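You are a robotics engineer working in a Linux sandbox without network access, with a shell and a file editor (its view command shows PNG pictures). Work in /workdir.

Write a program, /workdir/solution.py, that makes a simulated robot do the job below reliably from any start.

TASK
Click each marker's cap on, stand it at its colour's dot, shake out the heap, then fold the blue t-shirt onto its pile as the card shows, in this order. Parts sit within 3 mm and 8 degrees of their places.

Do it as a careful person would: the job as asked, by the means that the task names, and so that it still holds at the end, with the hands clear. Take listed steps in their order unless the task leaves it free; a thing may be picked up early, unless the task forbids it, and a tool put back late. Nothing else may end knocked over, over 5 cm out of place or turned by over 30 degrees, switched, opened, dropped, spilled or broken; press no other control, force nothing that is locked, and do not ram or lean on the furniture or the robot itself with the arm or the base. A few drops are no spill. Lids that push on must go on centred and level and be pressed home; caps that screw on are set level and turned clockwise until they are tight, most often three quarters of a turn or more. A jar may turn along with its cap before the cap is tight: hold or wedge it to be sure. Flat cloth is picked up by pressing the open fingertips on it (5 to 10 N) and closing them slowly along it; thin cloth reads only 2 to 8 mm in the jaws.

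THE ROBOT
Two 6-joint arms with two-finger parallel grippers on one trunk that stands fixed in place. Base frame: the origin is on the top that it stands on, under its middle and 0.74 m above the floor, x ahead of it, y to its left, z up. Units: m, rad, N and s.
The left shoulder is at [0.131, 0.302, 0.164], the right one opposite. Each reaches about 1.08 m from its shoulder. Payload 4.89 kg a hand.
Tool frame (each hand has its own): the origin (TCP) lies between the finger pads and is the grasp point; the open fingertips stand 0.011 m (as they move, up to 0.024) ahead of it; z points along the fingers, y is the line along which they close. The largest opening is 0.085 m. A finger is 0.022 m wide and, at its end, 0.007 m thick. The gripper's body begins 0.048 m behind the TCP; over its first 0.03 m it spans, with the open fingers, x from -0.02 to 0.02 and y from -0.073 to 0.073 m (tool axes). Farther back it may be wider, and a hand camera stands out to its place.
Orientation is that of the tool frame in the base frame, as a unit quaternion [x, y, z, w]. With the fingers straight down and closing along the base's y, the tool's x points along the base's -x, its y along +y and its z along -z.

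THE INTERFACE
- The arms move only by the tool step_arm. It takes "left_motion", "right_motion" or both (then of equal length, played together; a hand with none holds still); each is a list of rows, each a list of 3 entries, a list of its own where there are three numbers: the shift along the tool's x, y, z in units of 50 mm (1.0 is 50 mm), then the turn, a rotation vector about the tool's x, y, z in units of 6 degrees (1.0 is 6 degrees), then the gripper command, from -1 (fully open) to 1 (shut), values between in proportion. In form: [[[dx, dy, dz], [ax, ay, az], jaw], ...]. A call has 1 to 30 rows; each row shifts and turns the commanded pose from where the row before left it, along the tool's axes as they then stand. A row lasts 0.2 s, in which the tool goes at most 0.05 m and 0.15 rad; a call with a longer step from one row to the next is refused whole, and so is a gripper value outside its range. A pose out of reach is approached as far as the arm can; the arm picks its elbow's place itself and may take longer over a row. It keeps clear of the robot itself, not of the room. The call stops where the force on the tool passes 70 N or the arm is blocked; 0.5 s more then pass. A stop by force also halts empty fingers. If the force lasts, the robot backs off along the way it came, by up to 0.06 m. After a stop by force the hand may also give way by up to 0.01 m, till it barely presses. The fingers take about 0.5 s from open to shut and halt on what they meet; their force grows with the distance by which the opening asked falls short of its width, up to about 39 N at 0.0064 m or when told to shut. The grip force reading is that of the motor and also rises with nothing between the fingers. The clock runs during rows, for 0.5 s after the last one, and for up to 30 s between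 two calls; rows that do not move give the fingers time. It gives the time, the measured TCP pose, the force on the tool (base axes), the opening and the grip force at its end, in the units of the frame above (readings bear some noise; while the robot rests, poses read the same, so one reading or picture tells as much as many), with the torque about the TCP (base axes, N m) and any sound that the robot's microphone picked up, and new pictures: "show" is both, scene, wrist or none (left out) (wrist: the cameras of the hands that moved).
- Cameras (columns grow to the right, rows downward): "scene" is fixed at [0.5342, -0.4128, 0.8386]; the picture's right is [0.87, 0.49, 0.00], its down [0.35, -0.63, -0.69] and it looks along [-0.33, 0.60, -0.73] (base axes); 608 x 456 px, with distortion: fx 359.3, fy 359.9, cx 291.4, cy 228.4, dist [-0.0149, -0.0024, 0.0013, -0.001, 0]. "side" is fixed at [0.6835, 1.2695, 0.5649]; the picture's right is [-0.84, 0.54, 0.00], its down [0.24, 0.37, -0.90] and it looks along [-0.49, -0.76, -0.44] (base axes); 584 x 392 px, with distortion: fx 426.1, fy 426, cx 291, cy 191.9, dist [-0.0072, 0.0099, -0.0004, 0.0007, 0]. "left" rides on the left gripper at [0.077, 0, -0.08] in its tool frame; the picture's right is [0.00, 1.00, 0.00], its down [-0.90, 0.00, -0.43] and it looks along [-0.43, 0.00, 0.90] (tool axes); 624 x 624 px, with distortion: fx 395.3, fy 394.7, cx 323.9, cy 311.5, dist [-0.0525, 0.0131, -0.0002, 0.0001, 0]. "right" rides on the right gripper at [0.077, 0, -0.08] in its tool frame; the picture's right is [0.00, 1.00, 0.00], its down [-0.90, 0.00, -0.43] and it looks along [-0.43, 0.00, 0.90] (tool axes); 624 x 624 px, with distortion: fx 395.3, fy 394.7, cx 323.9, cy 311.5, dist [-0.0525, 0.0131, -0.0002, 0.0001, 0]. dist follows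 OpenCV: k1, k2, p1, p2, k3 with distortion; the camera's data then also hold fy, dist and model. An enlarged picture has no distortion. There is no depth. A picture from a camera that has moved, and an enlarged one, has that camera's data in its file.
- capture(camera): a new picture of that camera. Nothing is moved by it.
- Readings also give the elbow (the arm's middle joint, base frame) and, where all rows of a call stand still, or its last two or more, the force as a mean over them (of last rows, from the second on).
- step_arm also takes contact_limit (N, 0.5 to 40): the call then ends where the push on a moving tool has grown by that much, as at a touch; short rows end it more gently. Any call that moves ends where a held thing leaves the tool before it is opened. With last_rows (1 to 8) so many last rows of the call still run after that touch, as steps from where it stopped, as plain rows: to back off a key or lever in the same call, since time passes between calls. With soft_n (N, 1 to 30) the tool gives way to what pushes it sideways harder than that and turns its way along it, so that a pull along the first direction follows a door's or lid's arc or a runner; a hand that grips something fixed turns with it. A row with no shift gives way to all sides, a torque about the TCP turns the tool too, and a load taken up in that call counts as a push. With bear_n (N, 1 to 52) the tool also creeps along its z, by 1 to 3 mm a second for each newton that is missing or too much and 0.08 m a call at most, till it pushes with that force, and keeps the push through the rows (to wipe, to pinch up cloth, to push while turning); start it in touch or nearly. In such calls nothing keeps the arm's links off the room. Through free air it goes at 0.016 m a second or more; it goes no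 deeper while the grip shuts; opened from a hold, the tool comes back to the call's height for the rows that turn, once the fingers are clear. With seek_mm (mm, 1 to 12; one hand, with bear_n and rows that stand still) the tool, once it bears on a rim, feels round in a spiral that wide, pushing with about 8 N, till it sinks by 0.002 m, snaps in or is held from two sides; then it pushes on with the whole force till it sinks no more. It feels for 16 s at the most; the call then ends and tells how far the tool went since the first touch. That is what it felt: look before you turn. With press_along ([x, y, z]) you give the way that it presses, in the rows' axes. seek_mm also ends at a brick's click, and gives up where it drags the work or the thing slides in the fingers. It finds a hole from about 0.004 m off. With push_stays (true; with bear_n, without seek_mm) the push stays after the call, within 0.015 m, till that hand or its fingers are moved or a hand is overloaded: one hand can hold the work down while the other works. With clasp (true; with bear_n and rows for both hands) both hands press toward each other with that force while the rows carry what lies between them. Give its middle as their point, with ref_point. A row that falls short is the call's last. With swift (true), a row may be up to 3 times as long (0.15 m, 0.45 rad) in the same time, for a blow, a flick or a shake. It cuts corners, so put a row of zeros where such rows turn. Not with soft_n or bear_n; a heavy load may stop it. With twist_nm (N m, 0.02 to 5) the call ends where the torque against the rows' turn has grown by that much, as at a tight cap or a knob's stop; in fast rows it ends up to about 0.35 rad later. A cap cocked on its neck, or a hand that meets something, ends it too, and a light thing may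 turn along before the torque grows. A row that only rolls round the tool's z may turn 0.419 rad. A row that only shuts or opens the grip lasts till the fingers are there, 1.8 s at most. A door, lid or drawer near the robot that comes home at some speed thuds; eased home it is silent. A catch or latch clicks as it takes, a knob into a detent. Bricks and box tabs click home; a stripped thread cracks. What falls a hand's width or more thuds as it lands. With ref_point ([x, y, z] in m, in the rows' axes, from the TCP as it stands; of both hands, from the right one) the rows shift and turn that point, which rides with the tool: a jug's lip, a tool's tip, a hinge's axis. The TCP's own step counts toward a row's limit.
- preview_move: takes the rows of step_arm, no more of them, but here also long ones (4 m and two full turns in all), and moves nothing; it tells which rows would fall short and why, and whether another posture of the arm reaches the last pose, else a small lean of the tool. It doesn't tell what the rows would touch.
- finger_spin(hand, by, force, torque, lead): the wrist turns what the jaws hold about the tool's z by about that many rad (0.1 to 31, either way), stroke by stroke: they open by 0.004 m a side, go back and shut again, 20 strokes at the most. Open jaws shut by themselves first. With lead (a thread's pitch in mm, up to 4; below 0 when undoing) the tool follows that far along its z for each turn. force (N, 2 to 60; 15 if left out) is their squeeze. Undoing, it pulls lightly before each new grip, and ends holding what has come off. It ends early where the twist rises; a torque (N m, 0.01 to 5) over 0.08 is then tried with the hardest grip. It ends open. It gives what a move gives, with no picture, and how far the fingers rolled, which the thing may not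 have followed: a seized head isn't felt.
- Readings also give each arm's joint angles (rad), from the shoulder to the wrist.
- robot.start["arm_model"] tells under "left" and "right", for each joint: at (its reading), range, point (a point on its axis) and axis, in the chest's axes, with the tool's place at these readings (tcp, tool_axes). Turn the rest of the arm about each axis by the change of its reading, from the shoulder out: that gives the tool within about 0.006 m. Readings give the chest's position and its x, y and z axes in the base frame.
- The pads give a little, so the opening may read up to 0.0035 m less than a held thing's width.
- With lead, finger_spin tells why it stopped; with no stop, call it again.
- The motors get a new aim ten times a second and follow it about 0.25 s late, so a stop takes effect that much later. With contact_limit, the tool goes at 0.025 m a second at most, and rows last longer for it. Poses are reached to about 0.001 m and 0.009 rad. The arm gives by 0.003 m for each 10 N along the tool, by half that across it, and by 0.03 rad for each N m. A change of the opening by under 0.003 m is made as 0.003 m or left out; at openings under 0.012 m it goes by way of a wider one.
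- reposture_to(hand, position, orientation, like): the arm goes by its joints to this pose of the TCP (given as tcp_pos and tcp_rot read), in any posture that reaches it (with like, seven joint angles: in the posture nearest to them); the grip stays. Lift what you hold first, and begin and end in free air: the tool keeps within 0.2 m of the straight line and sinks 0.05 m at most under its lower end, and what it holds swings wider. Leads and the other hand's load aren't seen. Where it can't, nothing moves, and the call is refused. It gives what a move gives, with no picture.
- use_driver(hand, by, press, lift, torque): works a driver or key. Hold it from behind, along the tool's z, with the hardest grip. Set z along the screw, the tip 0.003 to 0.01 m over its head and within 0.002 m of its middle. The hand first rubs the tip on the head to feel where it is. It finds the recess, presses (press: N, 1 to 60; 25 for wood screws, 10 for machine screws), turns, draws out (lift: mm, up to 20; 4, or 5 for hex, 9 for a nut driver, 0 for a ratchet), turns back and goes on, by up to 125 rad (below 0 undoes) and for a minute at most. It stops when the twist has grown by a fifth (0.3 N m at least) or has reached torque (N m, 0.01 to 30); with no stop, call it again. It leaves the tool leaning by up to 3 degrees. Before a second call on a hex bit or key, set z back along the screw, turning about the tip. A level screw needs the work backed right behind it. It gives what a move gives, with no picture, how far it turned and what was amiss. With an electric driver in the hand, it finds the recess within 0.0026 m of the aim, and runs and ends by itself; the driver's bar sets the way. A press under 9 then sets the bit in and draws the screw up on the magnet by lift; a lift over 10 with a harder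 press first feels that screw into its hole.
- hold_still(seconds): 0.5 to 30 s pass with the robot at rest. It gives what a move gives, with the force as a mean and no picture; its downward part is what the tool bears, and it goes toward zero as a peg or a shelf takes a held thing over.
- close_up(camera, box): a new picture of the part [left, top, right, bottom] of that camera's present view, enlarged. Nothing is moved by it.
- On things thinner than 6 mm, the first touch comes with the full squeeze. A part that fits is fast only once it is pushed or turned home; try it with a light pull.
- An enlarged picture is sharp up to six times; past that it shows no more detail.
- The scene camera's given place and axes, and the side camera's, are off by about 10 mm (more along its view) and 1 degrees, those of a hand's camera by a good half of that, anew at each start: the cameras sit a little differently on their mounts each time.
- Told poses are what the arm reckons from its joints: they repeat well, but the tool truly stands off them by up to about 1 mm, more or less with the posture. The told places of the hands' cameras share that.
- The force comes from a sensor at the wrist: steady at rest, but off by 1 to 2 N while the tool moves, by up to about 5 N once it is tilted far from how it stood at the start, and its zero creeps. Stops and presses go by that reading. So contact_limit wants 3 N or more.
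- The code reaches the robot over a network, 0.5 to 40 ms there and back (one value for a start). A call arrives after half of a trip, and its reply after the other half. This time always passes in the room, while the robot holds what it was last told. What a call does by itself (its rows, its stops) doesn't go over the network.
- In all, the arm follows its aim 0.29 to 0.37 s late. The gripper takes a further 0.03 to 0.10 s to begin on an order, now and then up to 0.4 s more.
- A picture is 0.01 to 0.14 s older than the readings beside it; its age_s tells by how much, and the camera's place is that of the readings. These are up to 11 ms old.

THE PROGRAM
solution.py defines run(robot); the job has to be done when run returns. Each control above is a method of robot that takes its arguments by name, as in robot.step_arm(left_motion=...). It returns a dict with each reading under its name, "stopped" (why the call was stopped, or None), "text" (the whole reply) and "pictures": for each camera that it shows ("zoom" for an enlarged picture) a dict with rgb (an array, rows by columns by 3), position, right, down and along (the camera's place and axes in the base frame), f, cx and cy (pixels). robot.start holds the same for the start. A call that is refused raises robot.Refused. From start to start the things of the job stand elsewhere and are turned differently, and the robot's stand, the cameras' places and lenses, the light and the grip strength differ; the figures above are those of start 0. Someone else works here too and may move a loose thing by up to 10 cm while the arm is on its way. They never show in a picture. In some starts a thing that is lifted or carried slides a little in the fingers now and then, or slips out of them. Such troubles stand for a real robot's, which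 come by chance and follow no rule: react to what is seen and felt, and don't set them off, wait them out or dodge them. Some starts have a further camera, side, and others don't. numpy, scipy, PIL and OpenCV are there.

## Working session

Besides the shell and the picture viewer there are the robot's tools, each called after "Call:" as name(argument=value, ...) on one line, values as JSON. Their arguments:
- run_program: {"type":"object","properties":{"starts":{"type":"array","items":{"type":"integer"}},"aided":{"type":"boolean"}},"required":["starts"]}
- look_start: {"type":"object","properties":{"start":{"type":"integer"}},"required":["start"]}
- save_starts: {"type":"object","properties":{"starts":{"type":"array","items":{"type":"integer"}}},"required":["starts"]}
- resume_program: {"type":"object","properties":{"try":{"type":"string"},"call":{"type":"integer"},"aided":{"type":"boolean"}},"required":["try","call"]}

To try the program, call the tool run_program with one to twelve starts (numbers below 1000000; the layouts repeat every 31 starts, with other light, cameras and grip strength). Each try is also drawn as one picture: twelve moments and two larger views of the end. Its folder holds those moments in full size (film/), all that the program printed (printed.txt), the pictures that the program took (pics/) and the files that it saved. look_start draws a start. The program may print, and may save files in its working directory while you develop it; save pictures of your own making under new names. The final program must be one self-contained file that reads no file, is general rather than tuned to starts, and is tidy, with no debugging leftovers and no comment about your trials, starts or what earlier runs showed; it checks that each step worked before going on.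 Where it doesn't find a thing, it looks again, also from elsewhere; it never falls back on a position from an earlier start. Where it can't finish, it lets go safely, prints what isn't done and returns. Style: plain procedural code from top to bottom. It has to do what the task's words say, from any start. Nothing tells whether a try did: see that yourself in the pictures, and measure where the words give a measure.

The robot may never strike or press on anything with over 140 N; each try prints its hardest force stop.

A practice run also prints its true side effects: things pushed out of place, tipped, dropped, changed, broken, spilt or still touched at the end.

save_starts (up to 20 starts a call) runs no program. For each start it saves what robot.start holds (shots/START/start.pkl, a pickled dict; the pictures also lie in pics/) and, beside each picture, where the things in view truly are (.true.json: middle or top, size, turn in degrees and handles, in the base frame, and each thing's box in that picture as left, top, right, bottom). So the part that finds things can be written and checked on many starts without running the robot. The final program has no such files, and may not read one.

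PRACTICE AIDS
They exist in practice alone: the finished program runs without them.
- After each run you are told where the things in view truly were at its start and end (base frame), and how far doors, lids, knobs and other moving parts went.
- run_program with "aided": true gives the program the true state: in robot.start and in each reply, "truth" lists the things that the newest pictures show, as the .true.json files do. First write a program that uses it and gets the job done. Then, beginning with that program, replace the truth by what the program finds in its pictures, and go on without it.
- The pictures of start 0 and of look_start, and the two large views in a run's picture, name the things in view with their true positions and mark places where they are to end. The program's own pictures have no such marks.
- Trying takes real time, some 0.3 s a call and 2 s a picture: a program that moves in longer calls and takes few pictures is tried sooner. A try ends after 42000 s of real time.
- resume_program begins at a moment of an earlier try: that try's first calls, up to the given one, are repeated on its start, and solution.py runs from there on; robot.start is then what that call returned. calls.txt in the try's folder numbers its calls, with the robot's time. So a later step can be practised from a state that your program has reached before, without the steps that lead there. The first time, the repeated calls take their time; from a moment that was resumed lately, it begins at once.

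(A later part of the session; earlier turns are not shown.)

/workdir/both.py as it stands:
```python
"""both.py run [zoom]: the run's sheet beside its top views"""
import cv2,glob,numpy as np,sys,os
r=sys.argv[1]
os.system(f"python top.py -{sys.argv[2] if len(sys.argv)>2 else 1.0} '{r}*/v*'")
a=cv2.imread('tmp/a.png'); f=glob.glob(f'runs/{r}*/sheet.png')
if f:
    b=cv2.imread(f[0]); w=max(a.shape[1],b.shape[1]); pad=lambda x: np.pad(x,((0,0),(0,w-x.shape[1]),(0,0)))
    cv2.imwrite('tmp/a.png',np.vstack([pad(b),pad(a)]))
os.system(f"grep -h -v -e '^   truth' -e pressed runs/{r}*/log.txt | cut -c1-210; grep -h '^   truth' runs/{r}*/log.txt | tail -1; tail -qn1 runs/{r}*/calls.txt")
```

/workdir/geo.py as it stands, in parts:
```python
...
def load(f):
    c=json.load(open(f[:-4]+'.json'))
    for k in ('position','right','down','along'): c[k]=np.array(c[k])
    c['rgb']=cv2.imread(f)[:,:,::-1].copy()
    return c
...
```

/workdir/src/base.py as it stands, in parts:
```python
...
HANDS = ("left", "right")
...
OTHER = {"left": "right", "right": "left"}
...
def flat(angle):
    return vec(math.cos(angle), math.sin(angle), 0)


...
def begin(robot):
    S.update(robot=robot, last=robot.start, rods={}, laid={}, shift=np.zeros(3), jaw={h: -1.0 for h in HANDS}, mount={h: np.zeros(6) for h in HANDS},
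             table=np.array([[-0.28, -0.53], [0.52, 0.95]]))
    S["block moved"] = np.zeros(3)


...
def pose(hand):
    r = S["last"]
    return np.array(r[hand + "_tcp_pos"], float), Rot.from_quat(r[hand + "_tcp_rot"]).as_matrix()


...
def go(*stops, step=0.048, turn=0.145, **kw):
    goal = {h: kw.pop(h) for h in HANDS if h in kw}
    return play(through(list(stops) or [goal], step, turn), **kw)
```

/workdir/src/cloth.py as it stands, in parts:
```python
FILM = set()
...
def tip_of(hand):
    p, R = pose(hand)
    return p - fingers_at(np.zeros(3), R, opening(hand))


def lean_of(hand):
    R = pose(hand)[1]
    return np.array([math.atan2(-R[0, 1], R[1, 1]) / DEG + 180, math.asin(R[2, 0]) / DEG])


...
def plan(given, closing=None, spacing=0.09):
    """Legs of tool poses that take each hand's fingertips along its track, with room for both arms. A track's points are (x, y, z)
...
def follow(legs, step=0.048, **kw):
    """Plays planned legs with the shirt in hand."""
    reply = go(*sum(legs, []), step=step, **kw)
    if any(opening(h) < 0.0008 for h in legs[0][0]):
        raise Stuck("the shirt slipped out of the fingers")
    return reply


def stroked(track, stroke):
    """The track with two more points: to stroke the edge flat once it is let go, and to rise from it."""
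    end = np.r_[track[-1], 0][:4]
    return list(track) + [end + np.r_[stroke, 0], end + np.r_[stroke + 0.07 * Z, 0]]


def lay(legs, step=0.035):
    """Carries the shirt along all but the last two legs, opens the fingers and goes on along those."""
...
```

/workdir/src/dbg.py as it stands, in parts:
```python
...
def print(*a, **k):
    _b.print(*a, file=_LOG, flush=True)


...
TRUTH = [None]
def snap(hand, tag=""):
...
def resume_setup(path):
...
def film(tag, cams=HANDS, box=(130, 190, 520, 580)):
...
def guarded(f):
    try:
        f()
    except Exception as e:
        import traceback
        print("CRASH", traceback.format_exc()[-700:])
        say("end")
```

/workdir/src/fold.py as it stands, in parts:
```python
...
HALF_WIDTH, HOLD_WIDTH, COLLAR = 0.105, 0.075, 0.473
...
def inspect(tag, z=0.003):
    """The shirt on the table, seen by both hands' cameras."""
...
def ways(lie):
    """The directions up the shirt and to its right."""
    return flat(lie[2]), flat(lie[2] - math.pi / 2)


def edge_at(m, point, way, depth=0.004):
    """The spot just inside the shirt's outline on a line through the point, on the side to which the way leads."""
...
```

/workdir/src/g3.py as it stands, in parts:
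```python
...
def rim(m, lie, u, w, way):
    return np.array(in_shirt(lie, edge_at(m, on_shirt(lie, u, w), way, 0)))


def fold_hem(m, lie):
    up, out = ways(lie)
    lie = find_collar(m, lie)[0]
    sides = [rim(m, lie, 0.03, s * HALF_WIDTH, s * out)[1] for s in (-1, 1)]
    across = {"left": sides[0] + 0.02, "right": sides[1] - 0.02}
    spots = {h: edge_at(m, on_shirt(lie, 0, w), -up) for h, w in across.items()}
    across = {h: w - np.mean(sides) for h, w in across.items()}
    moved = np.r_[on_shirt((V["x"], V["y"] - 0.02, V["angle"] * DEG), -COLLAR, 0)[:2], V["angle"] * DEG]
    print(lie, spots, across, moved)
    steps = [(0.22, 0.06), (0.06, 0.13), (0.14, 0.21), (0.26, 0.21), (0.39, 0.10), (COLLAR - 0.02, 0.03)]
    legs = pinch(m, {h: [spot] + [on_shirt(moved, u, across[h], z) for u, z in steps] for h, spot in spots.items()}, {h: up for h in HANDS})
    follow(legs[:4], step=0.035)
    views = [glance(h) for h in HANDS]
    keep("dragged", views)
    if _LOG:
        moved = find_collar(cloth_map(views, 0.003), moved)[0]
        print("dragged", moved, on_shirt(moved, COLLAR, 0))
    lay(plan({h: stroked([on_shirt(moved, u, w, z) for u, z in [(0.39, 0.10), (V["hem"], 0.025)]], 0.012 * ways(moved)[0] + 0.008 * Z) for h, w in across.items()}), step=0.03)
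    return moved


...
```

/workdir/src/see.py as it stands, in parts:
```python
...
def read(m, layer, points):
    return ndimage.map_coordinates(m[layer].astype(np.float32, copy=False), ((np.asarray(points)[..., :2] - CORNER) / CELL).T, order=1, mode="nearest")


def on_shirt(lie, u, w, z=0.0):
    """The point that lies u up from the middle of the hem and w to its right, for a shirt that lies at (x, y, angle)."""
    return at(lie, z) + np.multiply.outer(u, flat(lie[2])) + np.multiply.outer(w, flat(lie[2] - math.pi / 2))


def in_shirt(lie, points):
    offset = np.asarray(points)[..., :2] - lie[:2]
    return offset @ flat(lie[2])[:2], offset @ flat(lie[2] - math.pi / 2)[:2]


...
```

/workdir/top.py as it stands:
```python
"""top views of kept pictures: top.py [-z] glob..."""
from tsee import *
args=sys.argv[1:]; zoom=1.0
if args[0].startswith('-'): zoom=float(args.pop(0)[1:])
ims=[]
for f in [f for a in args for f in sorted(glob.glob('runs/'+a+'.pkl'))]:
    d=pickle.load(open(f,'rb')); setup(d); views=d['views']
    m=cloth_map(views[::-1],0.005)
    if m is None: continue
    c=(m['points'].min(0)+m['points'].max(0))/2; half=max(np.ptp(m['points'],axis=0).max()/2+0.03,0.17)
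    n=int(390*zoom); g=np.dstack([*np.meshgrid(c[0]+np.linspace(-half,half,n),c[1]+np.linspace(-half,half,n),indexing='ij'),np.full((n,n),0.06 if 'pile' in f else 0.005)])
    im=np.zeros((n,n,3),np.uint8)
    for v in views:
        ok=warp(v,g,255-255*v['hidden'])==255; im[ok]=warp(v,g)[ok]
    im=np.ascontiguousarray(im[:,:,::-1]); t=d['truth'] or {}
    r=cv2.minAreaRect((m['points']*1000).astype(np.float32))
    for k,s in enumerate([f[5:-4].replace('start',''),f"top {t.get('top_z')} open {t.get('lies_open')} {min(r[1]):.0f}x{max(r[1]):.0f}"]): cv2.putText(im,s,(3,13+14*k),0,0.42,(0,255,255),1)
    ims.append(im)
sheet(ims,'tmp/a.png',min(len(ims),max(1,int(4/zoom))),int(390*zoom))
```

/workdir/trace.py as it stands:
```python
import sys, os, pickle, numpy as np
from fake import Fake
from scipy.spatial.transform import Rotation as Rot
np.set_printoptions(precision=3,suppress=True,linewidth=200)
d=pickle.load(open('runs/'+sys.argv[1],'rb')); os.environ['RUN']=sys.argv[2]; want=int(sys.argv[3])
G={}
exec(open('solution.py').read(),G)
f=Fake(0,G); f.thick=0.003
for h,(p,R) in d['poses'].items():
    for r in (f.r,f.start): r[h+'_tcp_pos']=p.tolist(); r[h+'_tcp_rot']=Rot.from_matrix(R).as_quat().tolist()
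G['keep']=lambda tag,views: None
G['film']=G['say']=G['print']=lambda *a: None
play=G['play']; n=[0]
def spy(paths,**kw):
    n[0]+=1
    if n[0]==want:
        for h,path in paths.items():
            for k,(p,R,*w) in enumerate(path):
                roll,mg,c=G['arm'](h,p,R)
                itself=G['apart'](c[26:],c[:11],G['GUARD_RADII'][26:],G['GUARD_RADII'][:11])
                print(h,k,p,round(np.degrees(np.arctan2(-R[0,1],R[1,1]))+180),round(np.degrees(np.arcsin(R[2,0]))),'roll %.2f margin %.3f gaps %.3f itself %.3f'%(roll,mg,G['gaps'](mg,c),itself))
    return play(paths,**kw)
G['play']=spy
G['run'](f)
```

```bash
cd /workdir && python both.py 055 1.3; grep -e truth runs/055*/log.txt | cut -c1-300
```

```text
[0.336 0.287 1.721] {'left': array([0.268, 0.287, 0.   ]), 'right': array([0.422, 0.313, 0.   ])} {'left': np.float64(-0.07800000000000004), 'right': np.float64(0.07800000000000004)} [0.496 0.005 1.885]
[took] t=190.2 wall=44 | l [0.265, 0.286, 0.029] F[1.4, 1.0, 8.2] w0.0244 | r [0.418, 0.315, 0.028] F[0.9, -0.2, 7.7] w0.0244
[took] t=192.9 wall=73 | l [0.265, 0.286, 0.03] F[-0.7, 2.2, 9.5] w0.0016 | r [0.417, 0.316, 0.028] F[-0.6, 0.3, 11.1] w0.0016
pinch left [0.269 0.288 0.004] [208.  15.] right [0.422 0.315 0.003] [349. -15.] cost 11
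[dragged] t=198.1 wall=134 | l [0.34, 0.229, 0.23] F[0.3, 0.3, -0.3] w0.0016 | r [0.486, 0.28, 0.23] F[0.8, 1.0, 0.4] w0.0016
dragged [0.477 0.031 1.85 ] [0.346 0.485 0.   ]
[half] t=215.7 wall=247 | l [-0.1, 0.9, 0.299] F[0.3, 0.1, -0.1] w0.0851 | r [0.321, 0.329, 0.391] F[0.2, 0.6, 0.3] w0.0849
   truth half {'corners': [[0.501, 0.311, 0.02], [0.388, 0.539, 0.011], [0.257, 0.44, 0.026], [0.322, 0.247, 0.018]], 'top_z': 0.054, 'own_corners': [[0.384, 0.535, 0.002], [0.328, 0.449, 0.008], [0.413, 0.355, 0.011], [0.361, 0.425, 0.014]], 'lies_open': 0.27, 'neck': [0.348, 0.492, 0.002]}
110 215.7 s capture
   truth dragged {'corners': [[0.522, 0.262, 0.021], [0.442, 0.504, 0.006], [0.289, 0.486, 0.002], [0.332, 0.217, 0.014]], 'top_z': 0.22, 'own_corners': [[0.466, 0.291, 0.218], [0.396, 0.227, 0.184], [0.416, 0.348, 0.013], [0.365, 0.412, 0.036]], 'lies_open': 0.33, 'neck': [0.349, 0.49, 0.002]}
   truth half {'corners': [[0.501, 0.311, 0.02], [0.388, 0.539, 0.011], [0.257, 0.44, 0.026], [0.322, 0.247, 0.018]], 'top_z': 0.054, 'own_corners': [[0.384, 0.535, 0.002], [0.328, 0.449, 0.008], [0.413, 0.355, 0.011], [0.361, 0.425, 0.014]], 'lies_open': 0.27, 'neck': [0.348, 0.492, 0.002]}
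```

View /workdir/tmp/a.png

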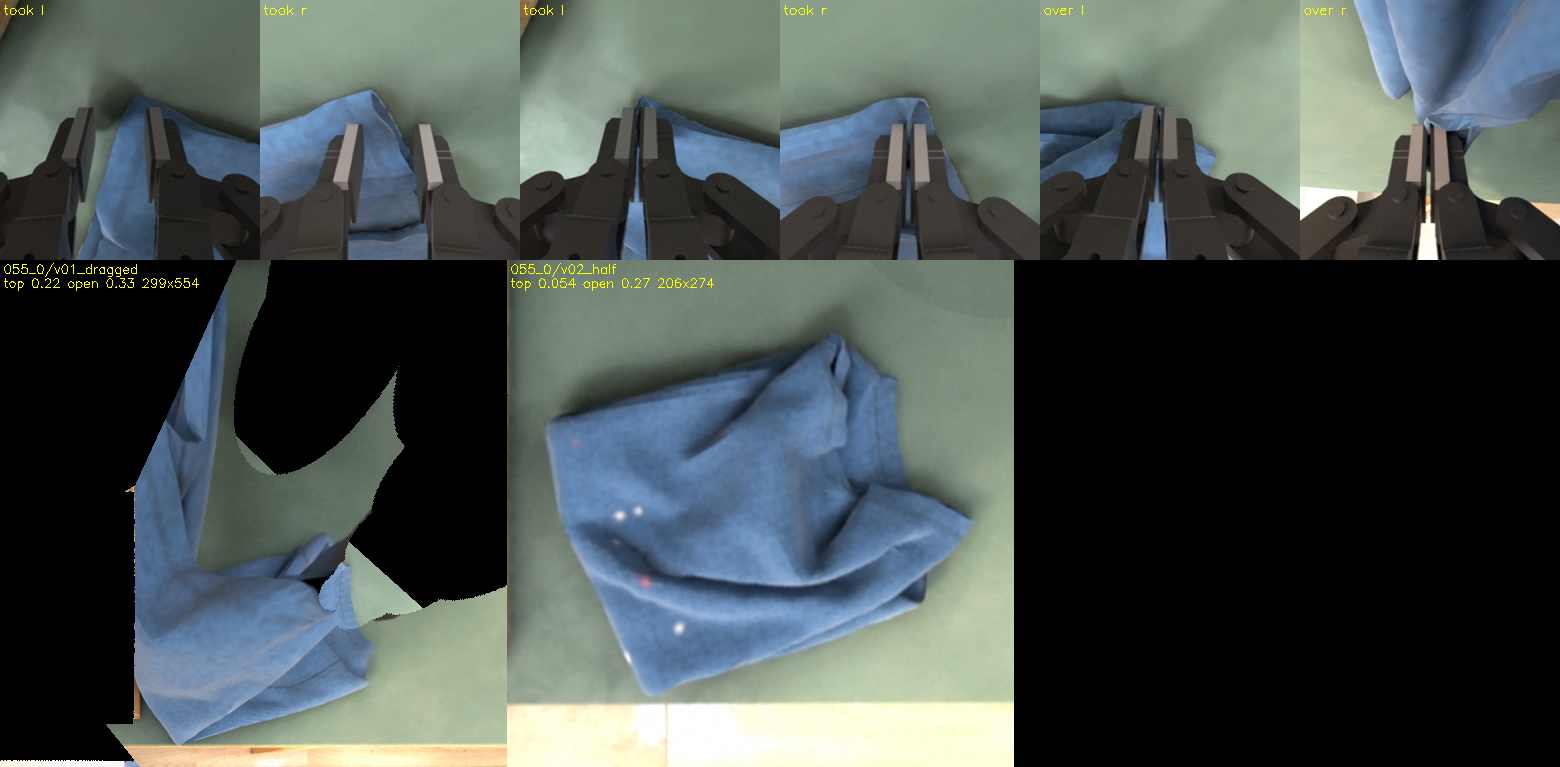

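```bash
cd /workdir && ls runs/055_start0 runs/055_start0/pics runs/055_start0/film; tail -24 runs/055_start0/calls.txt; for n in 5 6 7; do echo play $n; python trace.py 050_start0/v02_strip.pkl 55 $n | grep right | cut -c1-60; done
```

```text
runs/055_start0:
calls.txt
film
film.png
log.txt
pics
printed.txt
sheet.png
solution.py
v01_dragged.pkl
v02_half.pkl

runs/055_start0/film:
00_171s.png
01_171s.png
02_180s.png
03_180s.png
04_190s.png
05_190s.png
06_202s.png
07_202s.png
08_216s.png
09_216s.png
10_216s.png
11_216s.png

runs/055_start0/pics:
116_right.json
116_right.png
124_left.json
124_left.png
125_right.json
125_right.png
127_left.json
127_left.png
128_right.json
128_right.png
130_left.json
130_left.png
131_right.json
131_right.png
134_left.json
134_left.png
135_right.json
135_right.png
138_left.json
138_left.png
142_right.json
142_right.png
87 171.2 s step_arm
88 171.2 s capture
89 180.3 s step_arm
90 181.5 s step_arm
91 186.7 s step_arm
92 189.0 s step_arm
93 190.2 s step_arm
94 190.2 s capture
95 190.2 s capture
96 192.9 s step_arm
97 192.9 s capture
98 192.9 s capture
99 198.1 s step_arm
100 198.1 s capture
101 198.2 s capture
102 202.0 s step_arm
103 202.1 s capture
104 202.1 s capture
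105 204.2 s step_arm
106 209.2 s step_arm
107 209.2 s capture
108 212.4 s step_arm
109 215.7 s step_arm
110 215.7 s capture
play 5
play 6
play 7
```

```bash
cd /workdir && for n in 1 2 3 4 5 6; do echo play $n; python trace.py 050_start0/v02_strip.pkl 55 $n | grep right | cut -c1-50 | tail -14; done 2>&1 | tail -50; python - <<'E'
import cv2,json
a=[cv2.imread(f'runs/055_start0/pics/{n}.png') for n in ('134_left','135_right')]
cv2.imwrite('tmp/a.png',cv2.hconcat(a))
print(json.load(open('runs/055_start0/pics/135_right.json')))
E
```

```text
play 1
play 2
play 3
play 4
play 5
play 6
{'position': [0.461, 0.3936, 0.083], 'right': [-0.9477, -0.319, 0.0036], 'down': [-0.178, 0.5384, 0.8236], 'along': [-0.2647, 0.78, -0.567], 'f': 395.3, 'cx': 323.9, 'cy': 311.5, 'fy': 394.7, 'dist': [-0.0525, 0.0131, -0.0002, 0.0001, 0], 'model': 'radial', 'age_s': 0.037}
```

View /workdir/tmp/a.png

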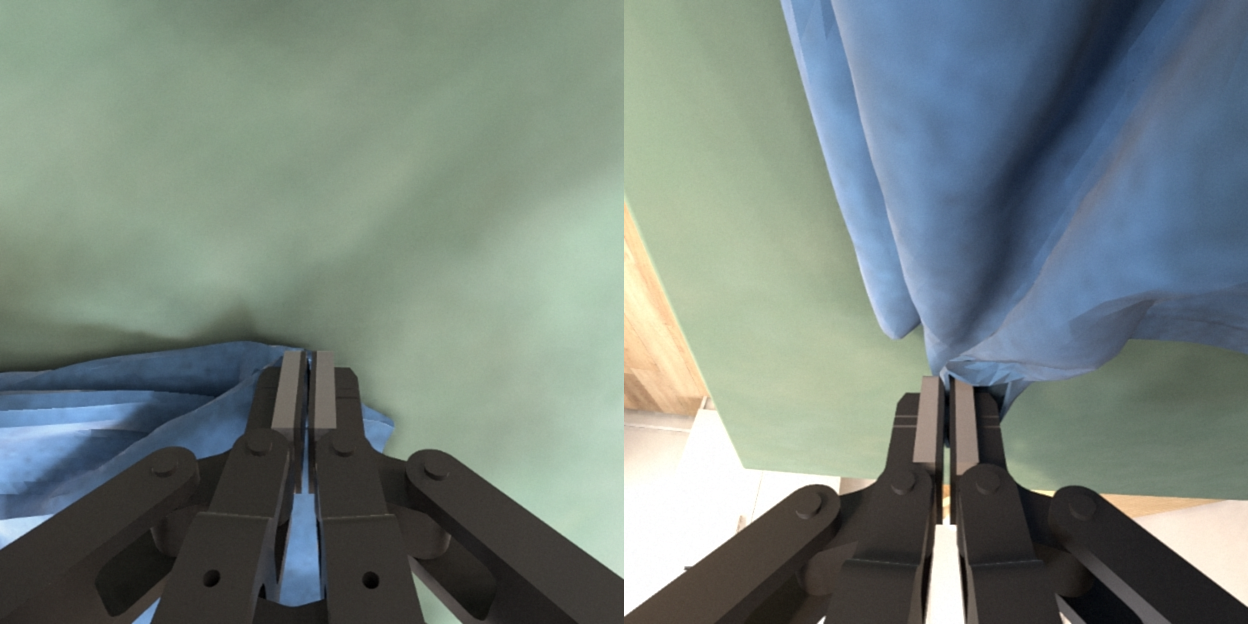

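```bash
cd /workdir && cat >> src/dbg.py <<'E'


def truth(tag, hand="left"):
    snap(hand)
    t = TRUTH[0]
    print("   truth", tag, *(f"{h[0]} {tip_of(h)} {lean_of(h).round()}" for h in HANDS), *([t["own_corners"][:2], t["neck"], t["top_z"]] if t else []))
E
cat > src/g4.py <<'E'


def run(robot):
    begin(robot)
    def job():
        resume_setup("055_start0/v01_dragged.pkl")
        FILM.update(HANDS)
        truth("over")
        go({h: (*pose(h), 0.028) for h in HANDS} | {"rows": 3})
        truth("open"); film("open", FILM)
        up = flat(1.85)
        go({h: (pose(h)[0] + 0.012 * up + 0.008 * Z, pose(h)[1]) for h in HANDS} | {"step": 0.012})
        truth("stroke"); film("stroke", FILM)
        go({h: (pose(h)[0] + 0.03 * Z, pose(h)[1]) for h in HANDS})
        truth("rise"); film("rise", FILM)
        go({h: (pose(h)[0] + 0.05 * Z, pose(h)[1]) for h in HANDS})
        truth("rise"); film("rise", FILM)
    guarded(job)
E
./mk.sh base.py kin.py cam.py dbg.py rods.py markers.py cloth.py see.py fold.py g4.py
```

```text
(no output)
```

Call:
resume_program(try="055_start0", call=102, aided=true)

```text
start 0: the program ran to its end; ended at 207 s after 17 calls; force stops 0; side effects: class tee is still touched; picture: runs/056_start0/film.png
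truly, at the start (base frame, m): red marker middle [0.34, -0.121, 0.017], turned 105.0 degrees; yellow marker middle [0.45, -0.121, 0.017], turned 105.0 degrees; green marker middle [0.285, -0.121, 0.017], turned 105.0 degrees; purple marker middle [0.395, -0.121, 0.017], turned 105.0 degrees; red marker cap middle [0.172, -0.002, 0.019], turned 171.0 degrees; yellow marker cap middle [0.1, -0.115, 0.019], turned -92.0 degrees; green marker cap middle [0.25, -0.17, 0.019], turned -82.0 degrees; purple marker cap middle [0.097, -0.161, 0.019], turned 22.0 degrees; blue t-shirt middle [0.051, 0.949, -0.005], its own corners (two of the hem, then the upper outer ends) [[0.031, 0.87, -0.038], [0.028, 0.948, -0.039], [0.151, 0.946, -0.039], [-0.032, 0.903, -0.037]], the middle of its top edge [0.12, 1.029, -0.038], 17% lying open; folded blue t-shirt middle [0.35, 0.081, 0.04], turned 91.0 degrees; folded blue t-shirt middle [0.342, 0.076, 0.019], turned 89.0 degrees; class board middle [0.285, -0.002, 0.011], turned 90.0 degrees
truly, at the end (base frame, m): red marker middle [0.34, -0.121, 0.017], turned 105.0 degrees; yellow marker middle [0.45, -0.121, 0.017], turned 105.0 degrees; green marker middle [0.285, -0.121, 0.017], turned 105.0 degrees; purple marker middle [0.395, -0.121, 0.017], turned 105.0 degrees; red marker cap middle [0.172, 0.0, 0.019], turned 88.0 degrees; yellow marker cap middle [0.098, -0.115, 0.019], turned -175.0 degrees; green marker cap middle [0.248, -0.171, 0.019], turned -167.0 degrees; purple marker cap middle [0.097, -0.158, 0.018], turned 102.0 degrees; blue t-shirt middle [0.383, 0.375, 0.021], its own corners (two of the hem, then the upper outer ends) [[0.392, 0.518, 0.131], [0.327, 0.449, 0.011], [0.412, 0.355, 0.012], [0.362,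 0.426, 0.015]], the middle of its top edge [0.348, 0.492, 0.002], 26% lying open; marker block middle [0.127, 0.108, 0.029], turned 90.0 degrees; folded blue t-shirt middle [0.35, 0.081, 0.04], turned 91.0 degrees; folded blue t-shirt middle [0.342, 0.076, 0.019], turned 89.0 degrees
```

```bash
cd /workdir && cat runs/056*/log.txt | cut -c1-250; cp runs/056*/sheet.png tmp/a.png
```

```text
   truth over l [0.275 0.453 0.025] [189.  15.] r [0.425 0.496 0.025] [288. -30.] [[0.409, 0.511, 0.042], [0.326, 0.449, 0.012]] [0.348, 0.492, 0.002] 0.059
   truth open l [0.275 0.453 0.025] [189.  15.] r [0.425 0.496 0.026] [288. -30.] [[0.396, 0.507, 0.043], [0.326, 0.449, 0.015]] [0.348, 0.492, 0.002] 0.06
   truth stroke l [0.272 0.464 0.033] [189.  15.] r [0.421 0.506 0.034] [288. -30.] [[0.392, 0.518, 0.051], [0.326, 0.449, 0.012]] [0.348, 0.492, 0.002] 0.06
   truth rise l [0.271 0.464 0.063] [189.  15.] r [0.421 0.507 0.063] [288. -30.] [[0.392, 0.518, 0.08], [0.326, 0.449, 0.011]] [0.348, 0.492, 0.002] 0.083
   truth rise l [0.271 0.464 0.113] [189.  15.] r [0.421 0.507 0.114] [288. -30.] [[0.392, 0.518, 0.131], [0.327, 0.449, 0.011]] [0.348, 0.492, 0.002] 0.134
```

View /workdir/tmp/a.png

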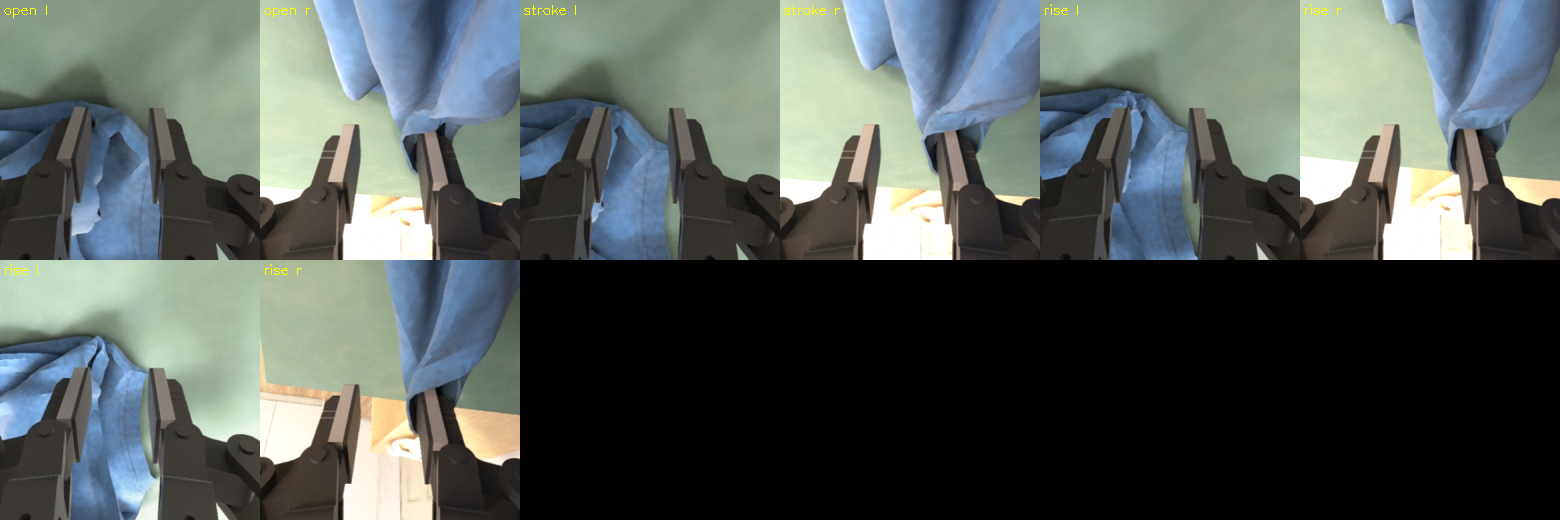

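```bash
cd /workdir && cat > src/g4.py <<'E'


def run(robot):
    begin(robot)
    def job():
        resume_setup("055_start0/v01_dragged.pkl")
        FILM.update(HANDS)
        go({h: (*pose(h), 0.02) for h in HANDS} | {"rows": 3})
        go({h: (pose(h)[0] - 0.05 * pose(h)[1][:, 2], pose(h)[1]) for h in HANDS} | {"step": 0.025})
        truth("back"); film("back", FILM)
        go({h: (pose(h)[0] + 0.04 * Z, pose(h)[1]) for h in HANDS})
        truth("rise"); film("rise", FILM)
        inspect("half", 0.01)
    guarded(job)
E
./mk.sh base.py kin.py cam.py dbg.py rods.py markers.py cloth.py see.py fold.py g4.py
```

```text
(no output)
```

Call:
resume_program(try="055_start0", call=102, aided=true)

```text
start 0: the program ran to its end; ended at 218 s after 14 calls; force stops 0; side effects: none; picture: runs/057_start0/film.png
truly, at the start (base frame, m): red marker middle [0.34, -0.121, 0.017], turned 105.0 degrees; yellow marker middle [0.45, -0.121, 0.017], turned 105.0 degrees; green marker middle [0.285, -0.121, 0.017], turned 105.0 degrees; purple marker middle [0.395, -0.121, 0.017], turned 105.0 degrees; red marker cap middle [0.172, -0.002, 0.019], turned 171.0 degrees; yellow marker cap middle [0.1, -0.115, 0.019], turned -92.0 degrees; green marker cap middle [0.25, -0.17, 0.019], turned -82.0 degrees; purple marker cap middle [0.097, -0.161, 0.019], turned 22.0 degrees; blue t-shirt middle [0.051, 0.949, -0.005], its own corners (two of the hem, then the upper outer ends) [[0.031, 0.87, -0.038], [0.028, 0.948, -0.039], [0.151, 0.946, -0.039], [-0.032, 0.903, -0.037]], the middle of its top edge [0.12, 1.029, -0.038], 17% lying open; folded blue t-shirt middle [0.35, 0.081, 0.04], turned 91.0 degrees; folded blue t-shirt middle [0.342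, 0.076, 0.019], turned 89.0 degrees; class board middle [0.285, -0.002, 0.011], turned 90.0 degrees
truly, at the end (base frame, m): red marker middle [0.34, -0.121, 0.017], turned 105.0 degrees; yellow marker middle [0.45, -0.121, 0.017], turned 105.0 degrees; green marker middle [0.285, -0.121, 0.017], turned 105.0 degrees; purple marker middle [0.395, -0.121, 0.017], turned 105.0 degrees; red marker cap middle [0.172, 0.0, 0.019], turned 88.0 degrees; yellow marker cap middle [0.098, -0.115, 0.019], turned -175.0 degrees; green marker cap middle [0.248, -0.171, 0.019], turned -167.0 degrees; purple marker cap middle [0.097, -0.158, 0.018], turned 102.0 degrees; blue t-shirt middle [0.387, 0.37, 0.014], its own corners (two of the hem, then the upper outer ends) [[0.418, 0.524, 0.008], [0.33, 0.449, 0.008], [0.413, 0.354, 0.012], [0.362, 0.425, 0.015]], the middle of its top edge [0.348, 0.492, 0.002], 27% lying open; folded blue t-shirt middle [0.35, 0.081, 0.04], turned 91.0 degrees
```

```bash
cd /workdir && python both.py 057 1.3; grep -e truth runs/057*/log.txt | cut -c1-200
```

```text
[half] t=217.7 wall=98 | l [-0.1, 0.9, 0.303] F[0.4, 0.4, -0.5] w0.0851 | r [0.32, 0.33, 0.39] F[0.5, 0.2, 0.1] w0.0851
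   truth half {'corners': [[0.505, 0.299, 0.013], [0.418, 0.525, 0.019], [0.259, 0.445, 0.032], [0.321, 0.247, 0.017]], 'top_z': 0.057, 'own_corners': [[0.418, 0.524, 0.008], [0.33, 0.449, 0.008], [0.413, 0.354, 0.012], [0.362, 0.425, 0.015]], 'lies_open': 0.27, 'neck': [0.348, 0.492, 0.002]}
116 217.7 s capture
   truth back l [0.287 0.455 0.073] [189.  15.] r [0.433 0.472 0.068] [288. -30.] [[0.408, 0.483, 0.085], [0.329, 0.449, 0.01]] [0.348, 0.492, 0.002] 0.088
   truth rise l [0.287 0.454 0.113] [189.  15.] r [0.433 0.472 0.108] [289. -30.] [[0.408, 0.484, 0.125], [0.329, 0.449, 0.01]] [0.348, 0.492, 0.002] 0.128
   truth half {'corners': [[0.505, 0.299, 0.013], [0.418, 0.525, 0.019], [0.259, 0.445, 0.032], [0.321, 0.247, 0.017]], 'top_z': 0.057, 'own_corners': [[0.418, 0.524, 0.008], [0.33, 0.449, 0.008], [0.
```

View /workdir/tmp/a.png

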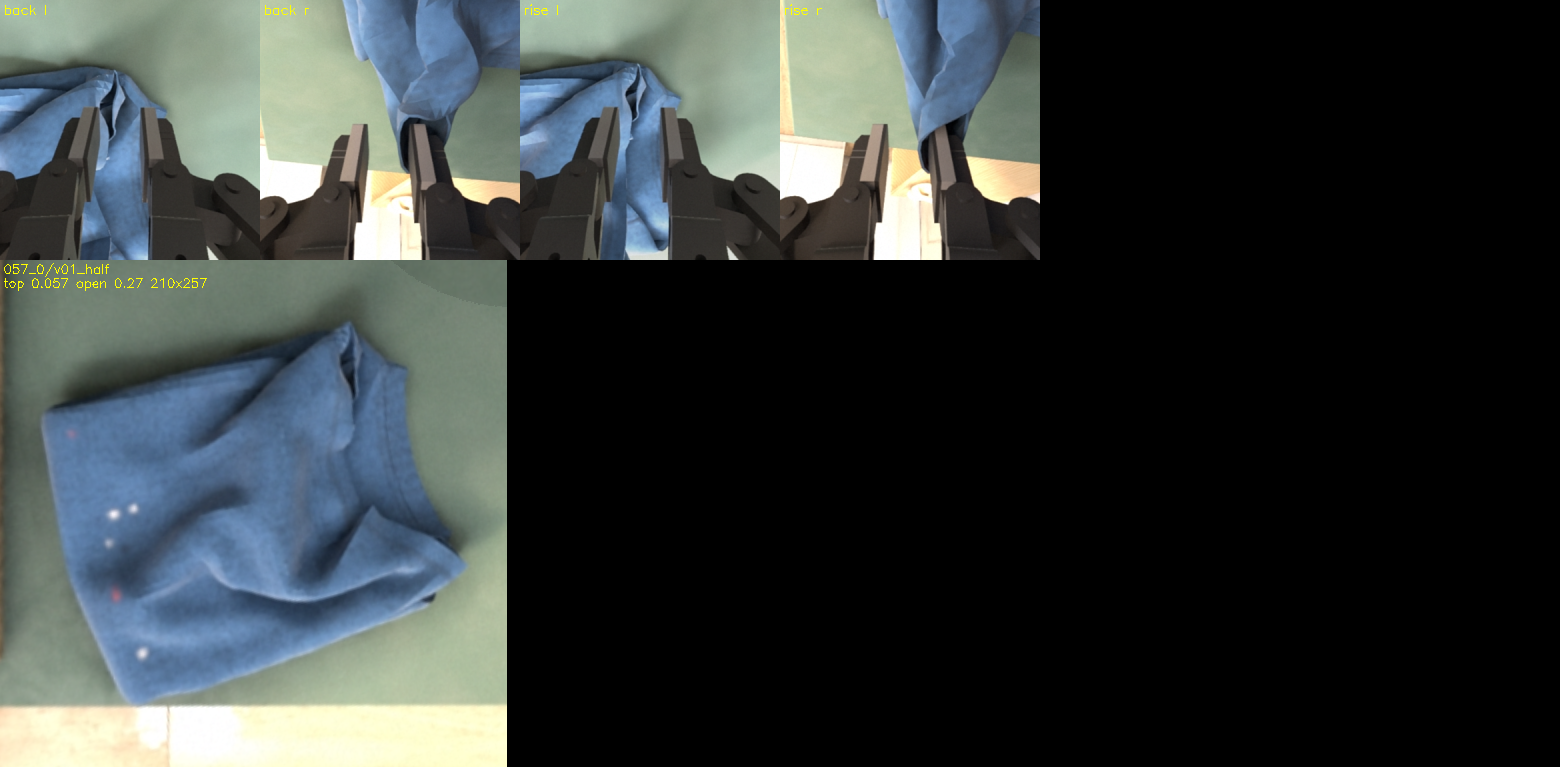

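```bash
cd /workdir && python - <<'E'
s=open('src/g3.py').read()
a=s.index('VARS'); b=s.index('SCENE =')
s=s[:a]+'''VARS = {58: dict(src="050_start0/v02_strip.pkl", film=HANDS, hem=0.462, y=0.475, x=0.35, angle=106, inner="right"),
        59: dict(src="050_start0/v02_strip.pkl", film=HANDS, hem=0.462, y=0.475, x=0.35, angle=106, inner="left")}
'''+s[b:]
a=s.index('    sides = ['); b=s.index('    moved = np.r_')
s=s[:a]+'''    spots = {h: edge_at(m, on_shirt(lie, rim(m, lie, 0, 0.08 * s, -up)[0] + 0.013, s * HALF_WIDTH), s * out) for h, s in ((V["inner"], -1), (OTHER[V["inner"]], 1))}
    across = {h: in_shirt(lie, spot)[1] - in_shirt(lie, sum(spots.values()) / 2)[1] for h, spot in spots.items()}
'''+s[b:]
s=s.replace("{h: up for h in HANDS})\n    follow(legs[:4]","{h: out for h in HANDS}, 0.026)\n    follow(legs[:4]")
s=s.replace('''    lay(plan({h: stroked([on_shirt(moved, u, w, z) for u, z in [(0.39, 0.10), (V["hem"], 0.025)]], 0.012 * ways(moved)[0] + 0.008 * Z) for h, w in across.items()}), step=0.03)
''','''    follow(plan({h: [on_shirt(moved, u, w, z) for u, z in [(0.39, 0.10), (V["hem"], 0.025)]] for h, w in across.items()}), step=0.03)
    truth("over"); film("over", FILM)
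    go({h: (*pose(h), 0.04) for h in HANDS} | {"rows": 3}, {h: (pose(h)[0] - 0.05 * pose(h)[1][:, 2], pose(h)[1]) for h in HANDS} | {"step": 0.025})
    truth("back"); film("back", FILM)
''')
open('src/g3.py','w').write(s)
E
./mk.sh base.py kin.py cam.py dbg.py rods.py markers.py cloth.py see.py fold.py g3.py; python dry3.py 050_start0/v02_strip.pkl 58 59 | cut -c1-150
```

```text
!! [0.336 0.287 1.721] {'right': array([0.251, 0.292, 0.   ]), 'left': array([0.435, 0.326, 0.   ])} {'right': np.float64(-0.09350000000000007), 'left
!! pinch right [0.254 0.286 0.011] [119.  30.] left [0.435 0.326 0.011] [99.  0.] cost 8
!!    truth over l [0.443 0.47  0.025] [99.  0.] r [0.263 0.419 0.025] [119.  45.] [[0.031, 0.87, -0.038], [0.028, 0.948, -0.039]] [0.12, 1.029, -0.03
!!    truth back l [0.443 0.47  0.077] [99.  0.] r [0.281 0.387 0.061] [119.  45.] [[0.031, 0.87, -0.038], [0.028, 0.948, -0.039]] [0.12, 1.029, -0.03
!! time 22.9
!! [0.336 0.287 1.721] {'left': array([0.251, 0.292, 0.   ]), 'right': array([0.435, 0.326, 0.   ])} {'left': np.float64(-0.09350000000000007), 'right
!! pinch left [0.251 0.289 0.011] [99. 15.] right [0.435 0.326 0.011] [99. -0.] cost 5
!!    truth over l [0.263 0.419 0.025] [99. 45.] r [0.443 0.47  0.025] [99. 30.] [[0.031, 0.87, -0.038], [0.028, 0.948, -0.039]] [0.12, 1.029, -0.038]
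!!    truth back l [0.269 0.383 0.061] [99. 45.] r [0.447 0.445 0.07 ] [99. 30.] [[0.031, 0.87, -0.038], [0.028, 0.948, -0.039]] [0.12, 1.029, -0.038]
!! time 22.5
```

```bash
cd /workdir && ls runs | tail -5 && ls src && wc -l src/*.py && cat mk.sh && cat src/g3.py
```

```text
053_start0
054_start0
055_start0
056_start0
057_start0
base.py
c1.py
cam.py
cloth.py
cloth_v1.py
cloth_v2.py
dbg.py
e1.py
e2.py
e3.py
e4.py
e5.py
e6.py
e7.py
e8.py
e9.py
f1.py
f2.py
f3.py
fold.py
fold_v1.py
g1.py
g2.py
g3.py
g4.py
kin.py
kin_old.py
kin_v1.py
kin_v2.py
markers.py
rods.py
see.py
x1.py
x2.py
x3.py
x4.py
x5.py
y1.py
y2.py
y3.py
z1.py
z2.py
z3.py
   140 src/base.py
    64 src/c1.py
   115 src/cam.py
   142 src/cloth.py
   149 src/cloth_v1.py
   123 src/cloth_v2.py
   149 src/dbg.py
    33 src/e1.py
    24 src/e2.py
    51 src/e3.py
    37 src/e4.py
    31 src/e5.py
    45 src/e6.py
    89 src/e7.py
    51 src/e8.py
    64 src/e9.py
    71 src/f1.py
    34 src/f2.py
    34 src/f3.py
   151 src/fold.py
   159 src/fold_v1.py
    88 src/g1.py
    91 src/g2.py
    55 src/g3.py
    14 src/g4.py
   180 src/kin.py
    67 src/kin_old.py
   125 src/kin_v1.py
   166 src/kin_v2.py
   296 src/markers.py
    96 src/rods.py
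   125 src/see.py
    20 src/x1.py
    18 src/x2.py
    52 src/x3.py
    48 src/x4.py
   134 src/x5.py
    17 src/y1.py
    17 src/y2.py
    39 src/y3.py
    92 src/z1.py
    52 src/z2.py
    35 src/z3.py
  3583 total
#!/bin/bash
cd /workdir/src; cat "$@" > ../solution.py

VARS = {58: dict(src="050_start0/v02_strip.pkl", film=HANDS, hem=0.462, y=0.475, x=0.35, angle=106, inner="right"),
        59: dict(src="050_start0/v02_strip.pkl", film=HANDS, hem=0.462, y=0.475, x=0.35, angle=106, inner="left")}
SCENE = [("scene", (230, 60, 530, 360))]


def look_at_pile():
    centre = vec(0.35, 0.081, 0.06) + S["shift"]
    approach({"left": ASIDE, "right": lookout("right", centre, 0.40, (120, 140, 100, 160), ASIDE)})
    views = [glance("right", False)]
    approach({"right": lookout("right", centre, 0.36, (100, 120, 80), ASIDE, (65, 55))})
    views.append(glance("right", False))
    keep("pile", views[:1])
    if _LOG:
        cv2.imwrite("oblique.png", views[1]["rgb"][:, :, ::-1])


def rim(m, lie, u, w, way):
    return np.array(in_shirt(lie, edge_at(m, on_shirt(lie, u, w), way, 0)))


def fold_hem(m, lie):
    up, out = ways(lie)
    lie = find_collar(m, lie)[0]
    spots = {h: edge_at(m, on_shirt(lie, rim(m, lie, 0, 0.08 * s, -up)[0] + 0.013, s * HALF_WIDTH), s * out) for h, s in ((V["inner"], -1), (OTHER[V["inner"]], 1))}
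    across = {h: in_shirt(lie, spot)[1] - in_shirt(lie, sum(spots.values()) / 2)[1] for h, spot in spots.items()}
    moved = np.r_[on_shirt((V["x"], V["y"] - 0.02, V["angle"] * DEG), -COLLAR, 0)[:2], V["angle"] * DEG]
    print(lie, spots, across, moved)
    steps = [(0.22, 0.06), (0.06, 0.13), (0.14, 0.21), (0.26, 0.21), (0.39, 0.10), (COLLAR - 0.02, 0.03)]
    legs = pinch(m, {h: [spot] + [on_shirt(moved, u, across[h], z) for u, z in steps] for h, spot in spots.items()}, {h: out for h in HANDS}, 0.026)
    follow(legs[:4], step=0.035)
    views = [glance(h) for h in HANDS]
    keep("dragged", views)
    if _LOG:
        moved = find_collar(cloth_map(views, 0.003), moved)[0]
        print("dragged", moved, on_shirt(moved, COLLAR, 0))
    follow(plan({h: [on_shirt(moved, u, w, z) for u, z in [(0.39, 0.10), (V["hem"], 0.025)]] for h, w in across.items()}), step=0.03)
    truth("over"); film("over", FILM)
    go({h: (*pose(h), 0.04) for h in HANDS} | {"rows": 3}, {h: (pose(h)[0] - 0.05 * pose(h)[1][:, 2], pose(h)[1]) for h in HANDS} | {"step": 0.025})
    truth("back"); film("back", FILM)
    return moved


def run(robot):
    global V
    begin(robot)
    V = VARS[RUN]
    def job():
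        m = old_map(V["src"], 0.005)
        FILM.update(V.get("film", ()))
        lie, miss = refine(m, np.array([0.345, 0.3, 99 * DEG]), strip_edge())
        fold_hem(m, lie)
        if _LOG:
            inspect("half", 0.01)
    guarded(job)
```

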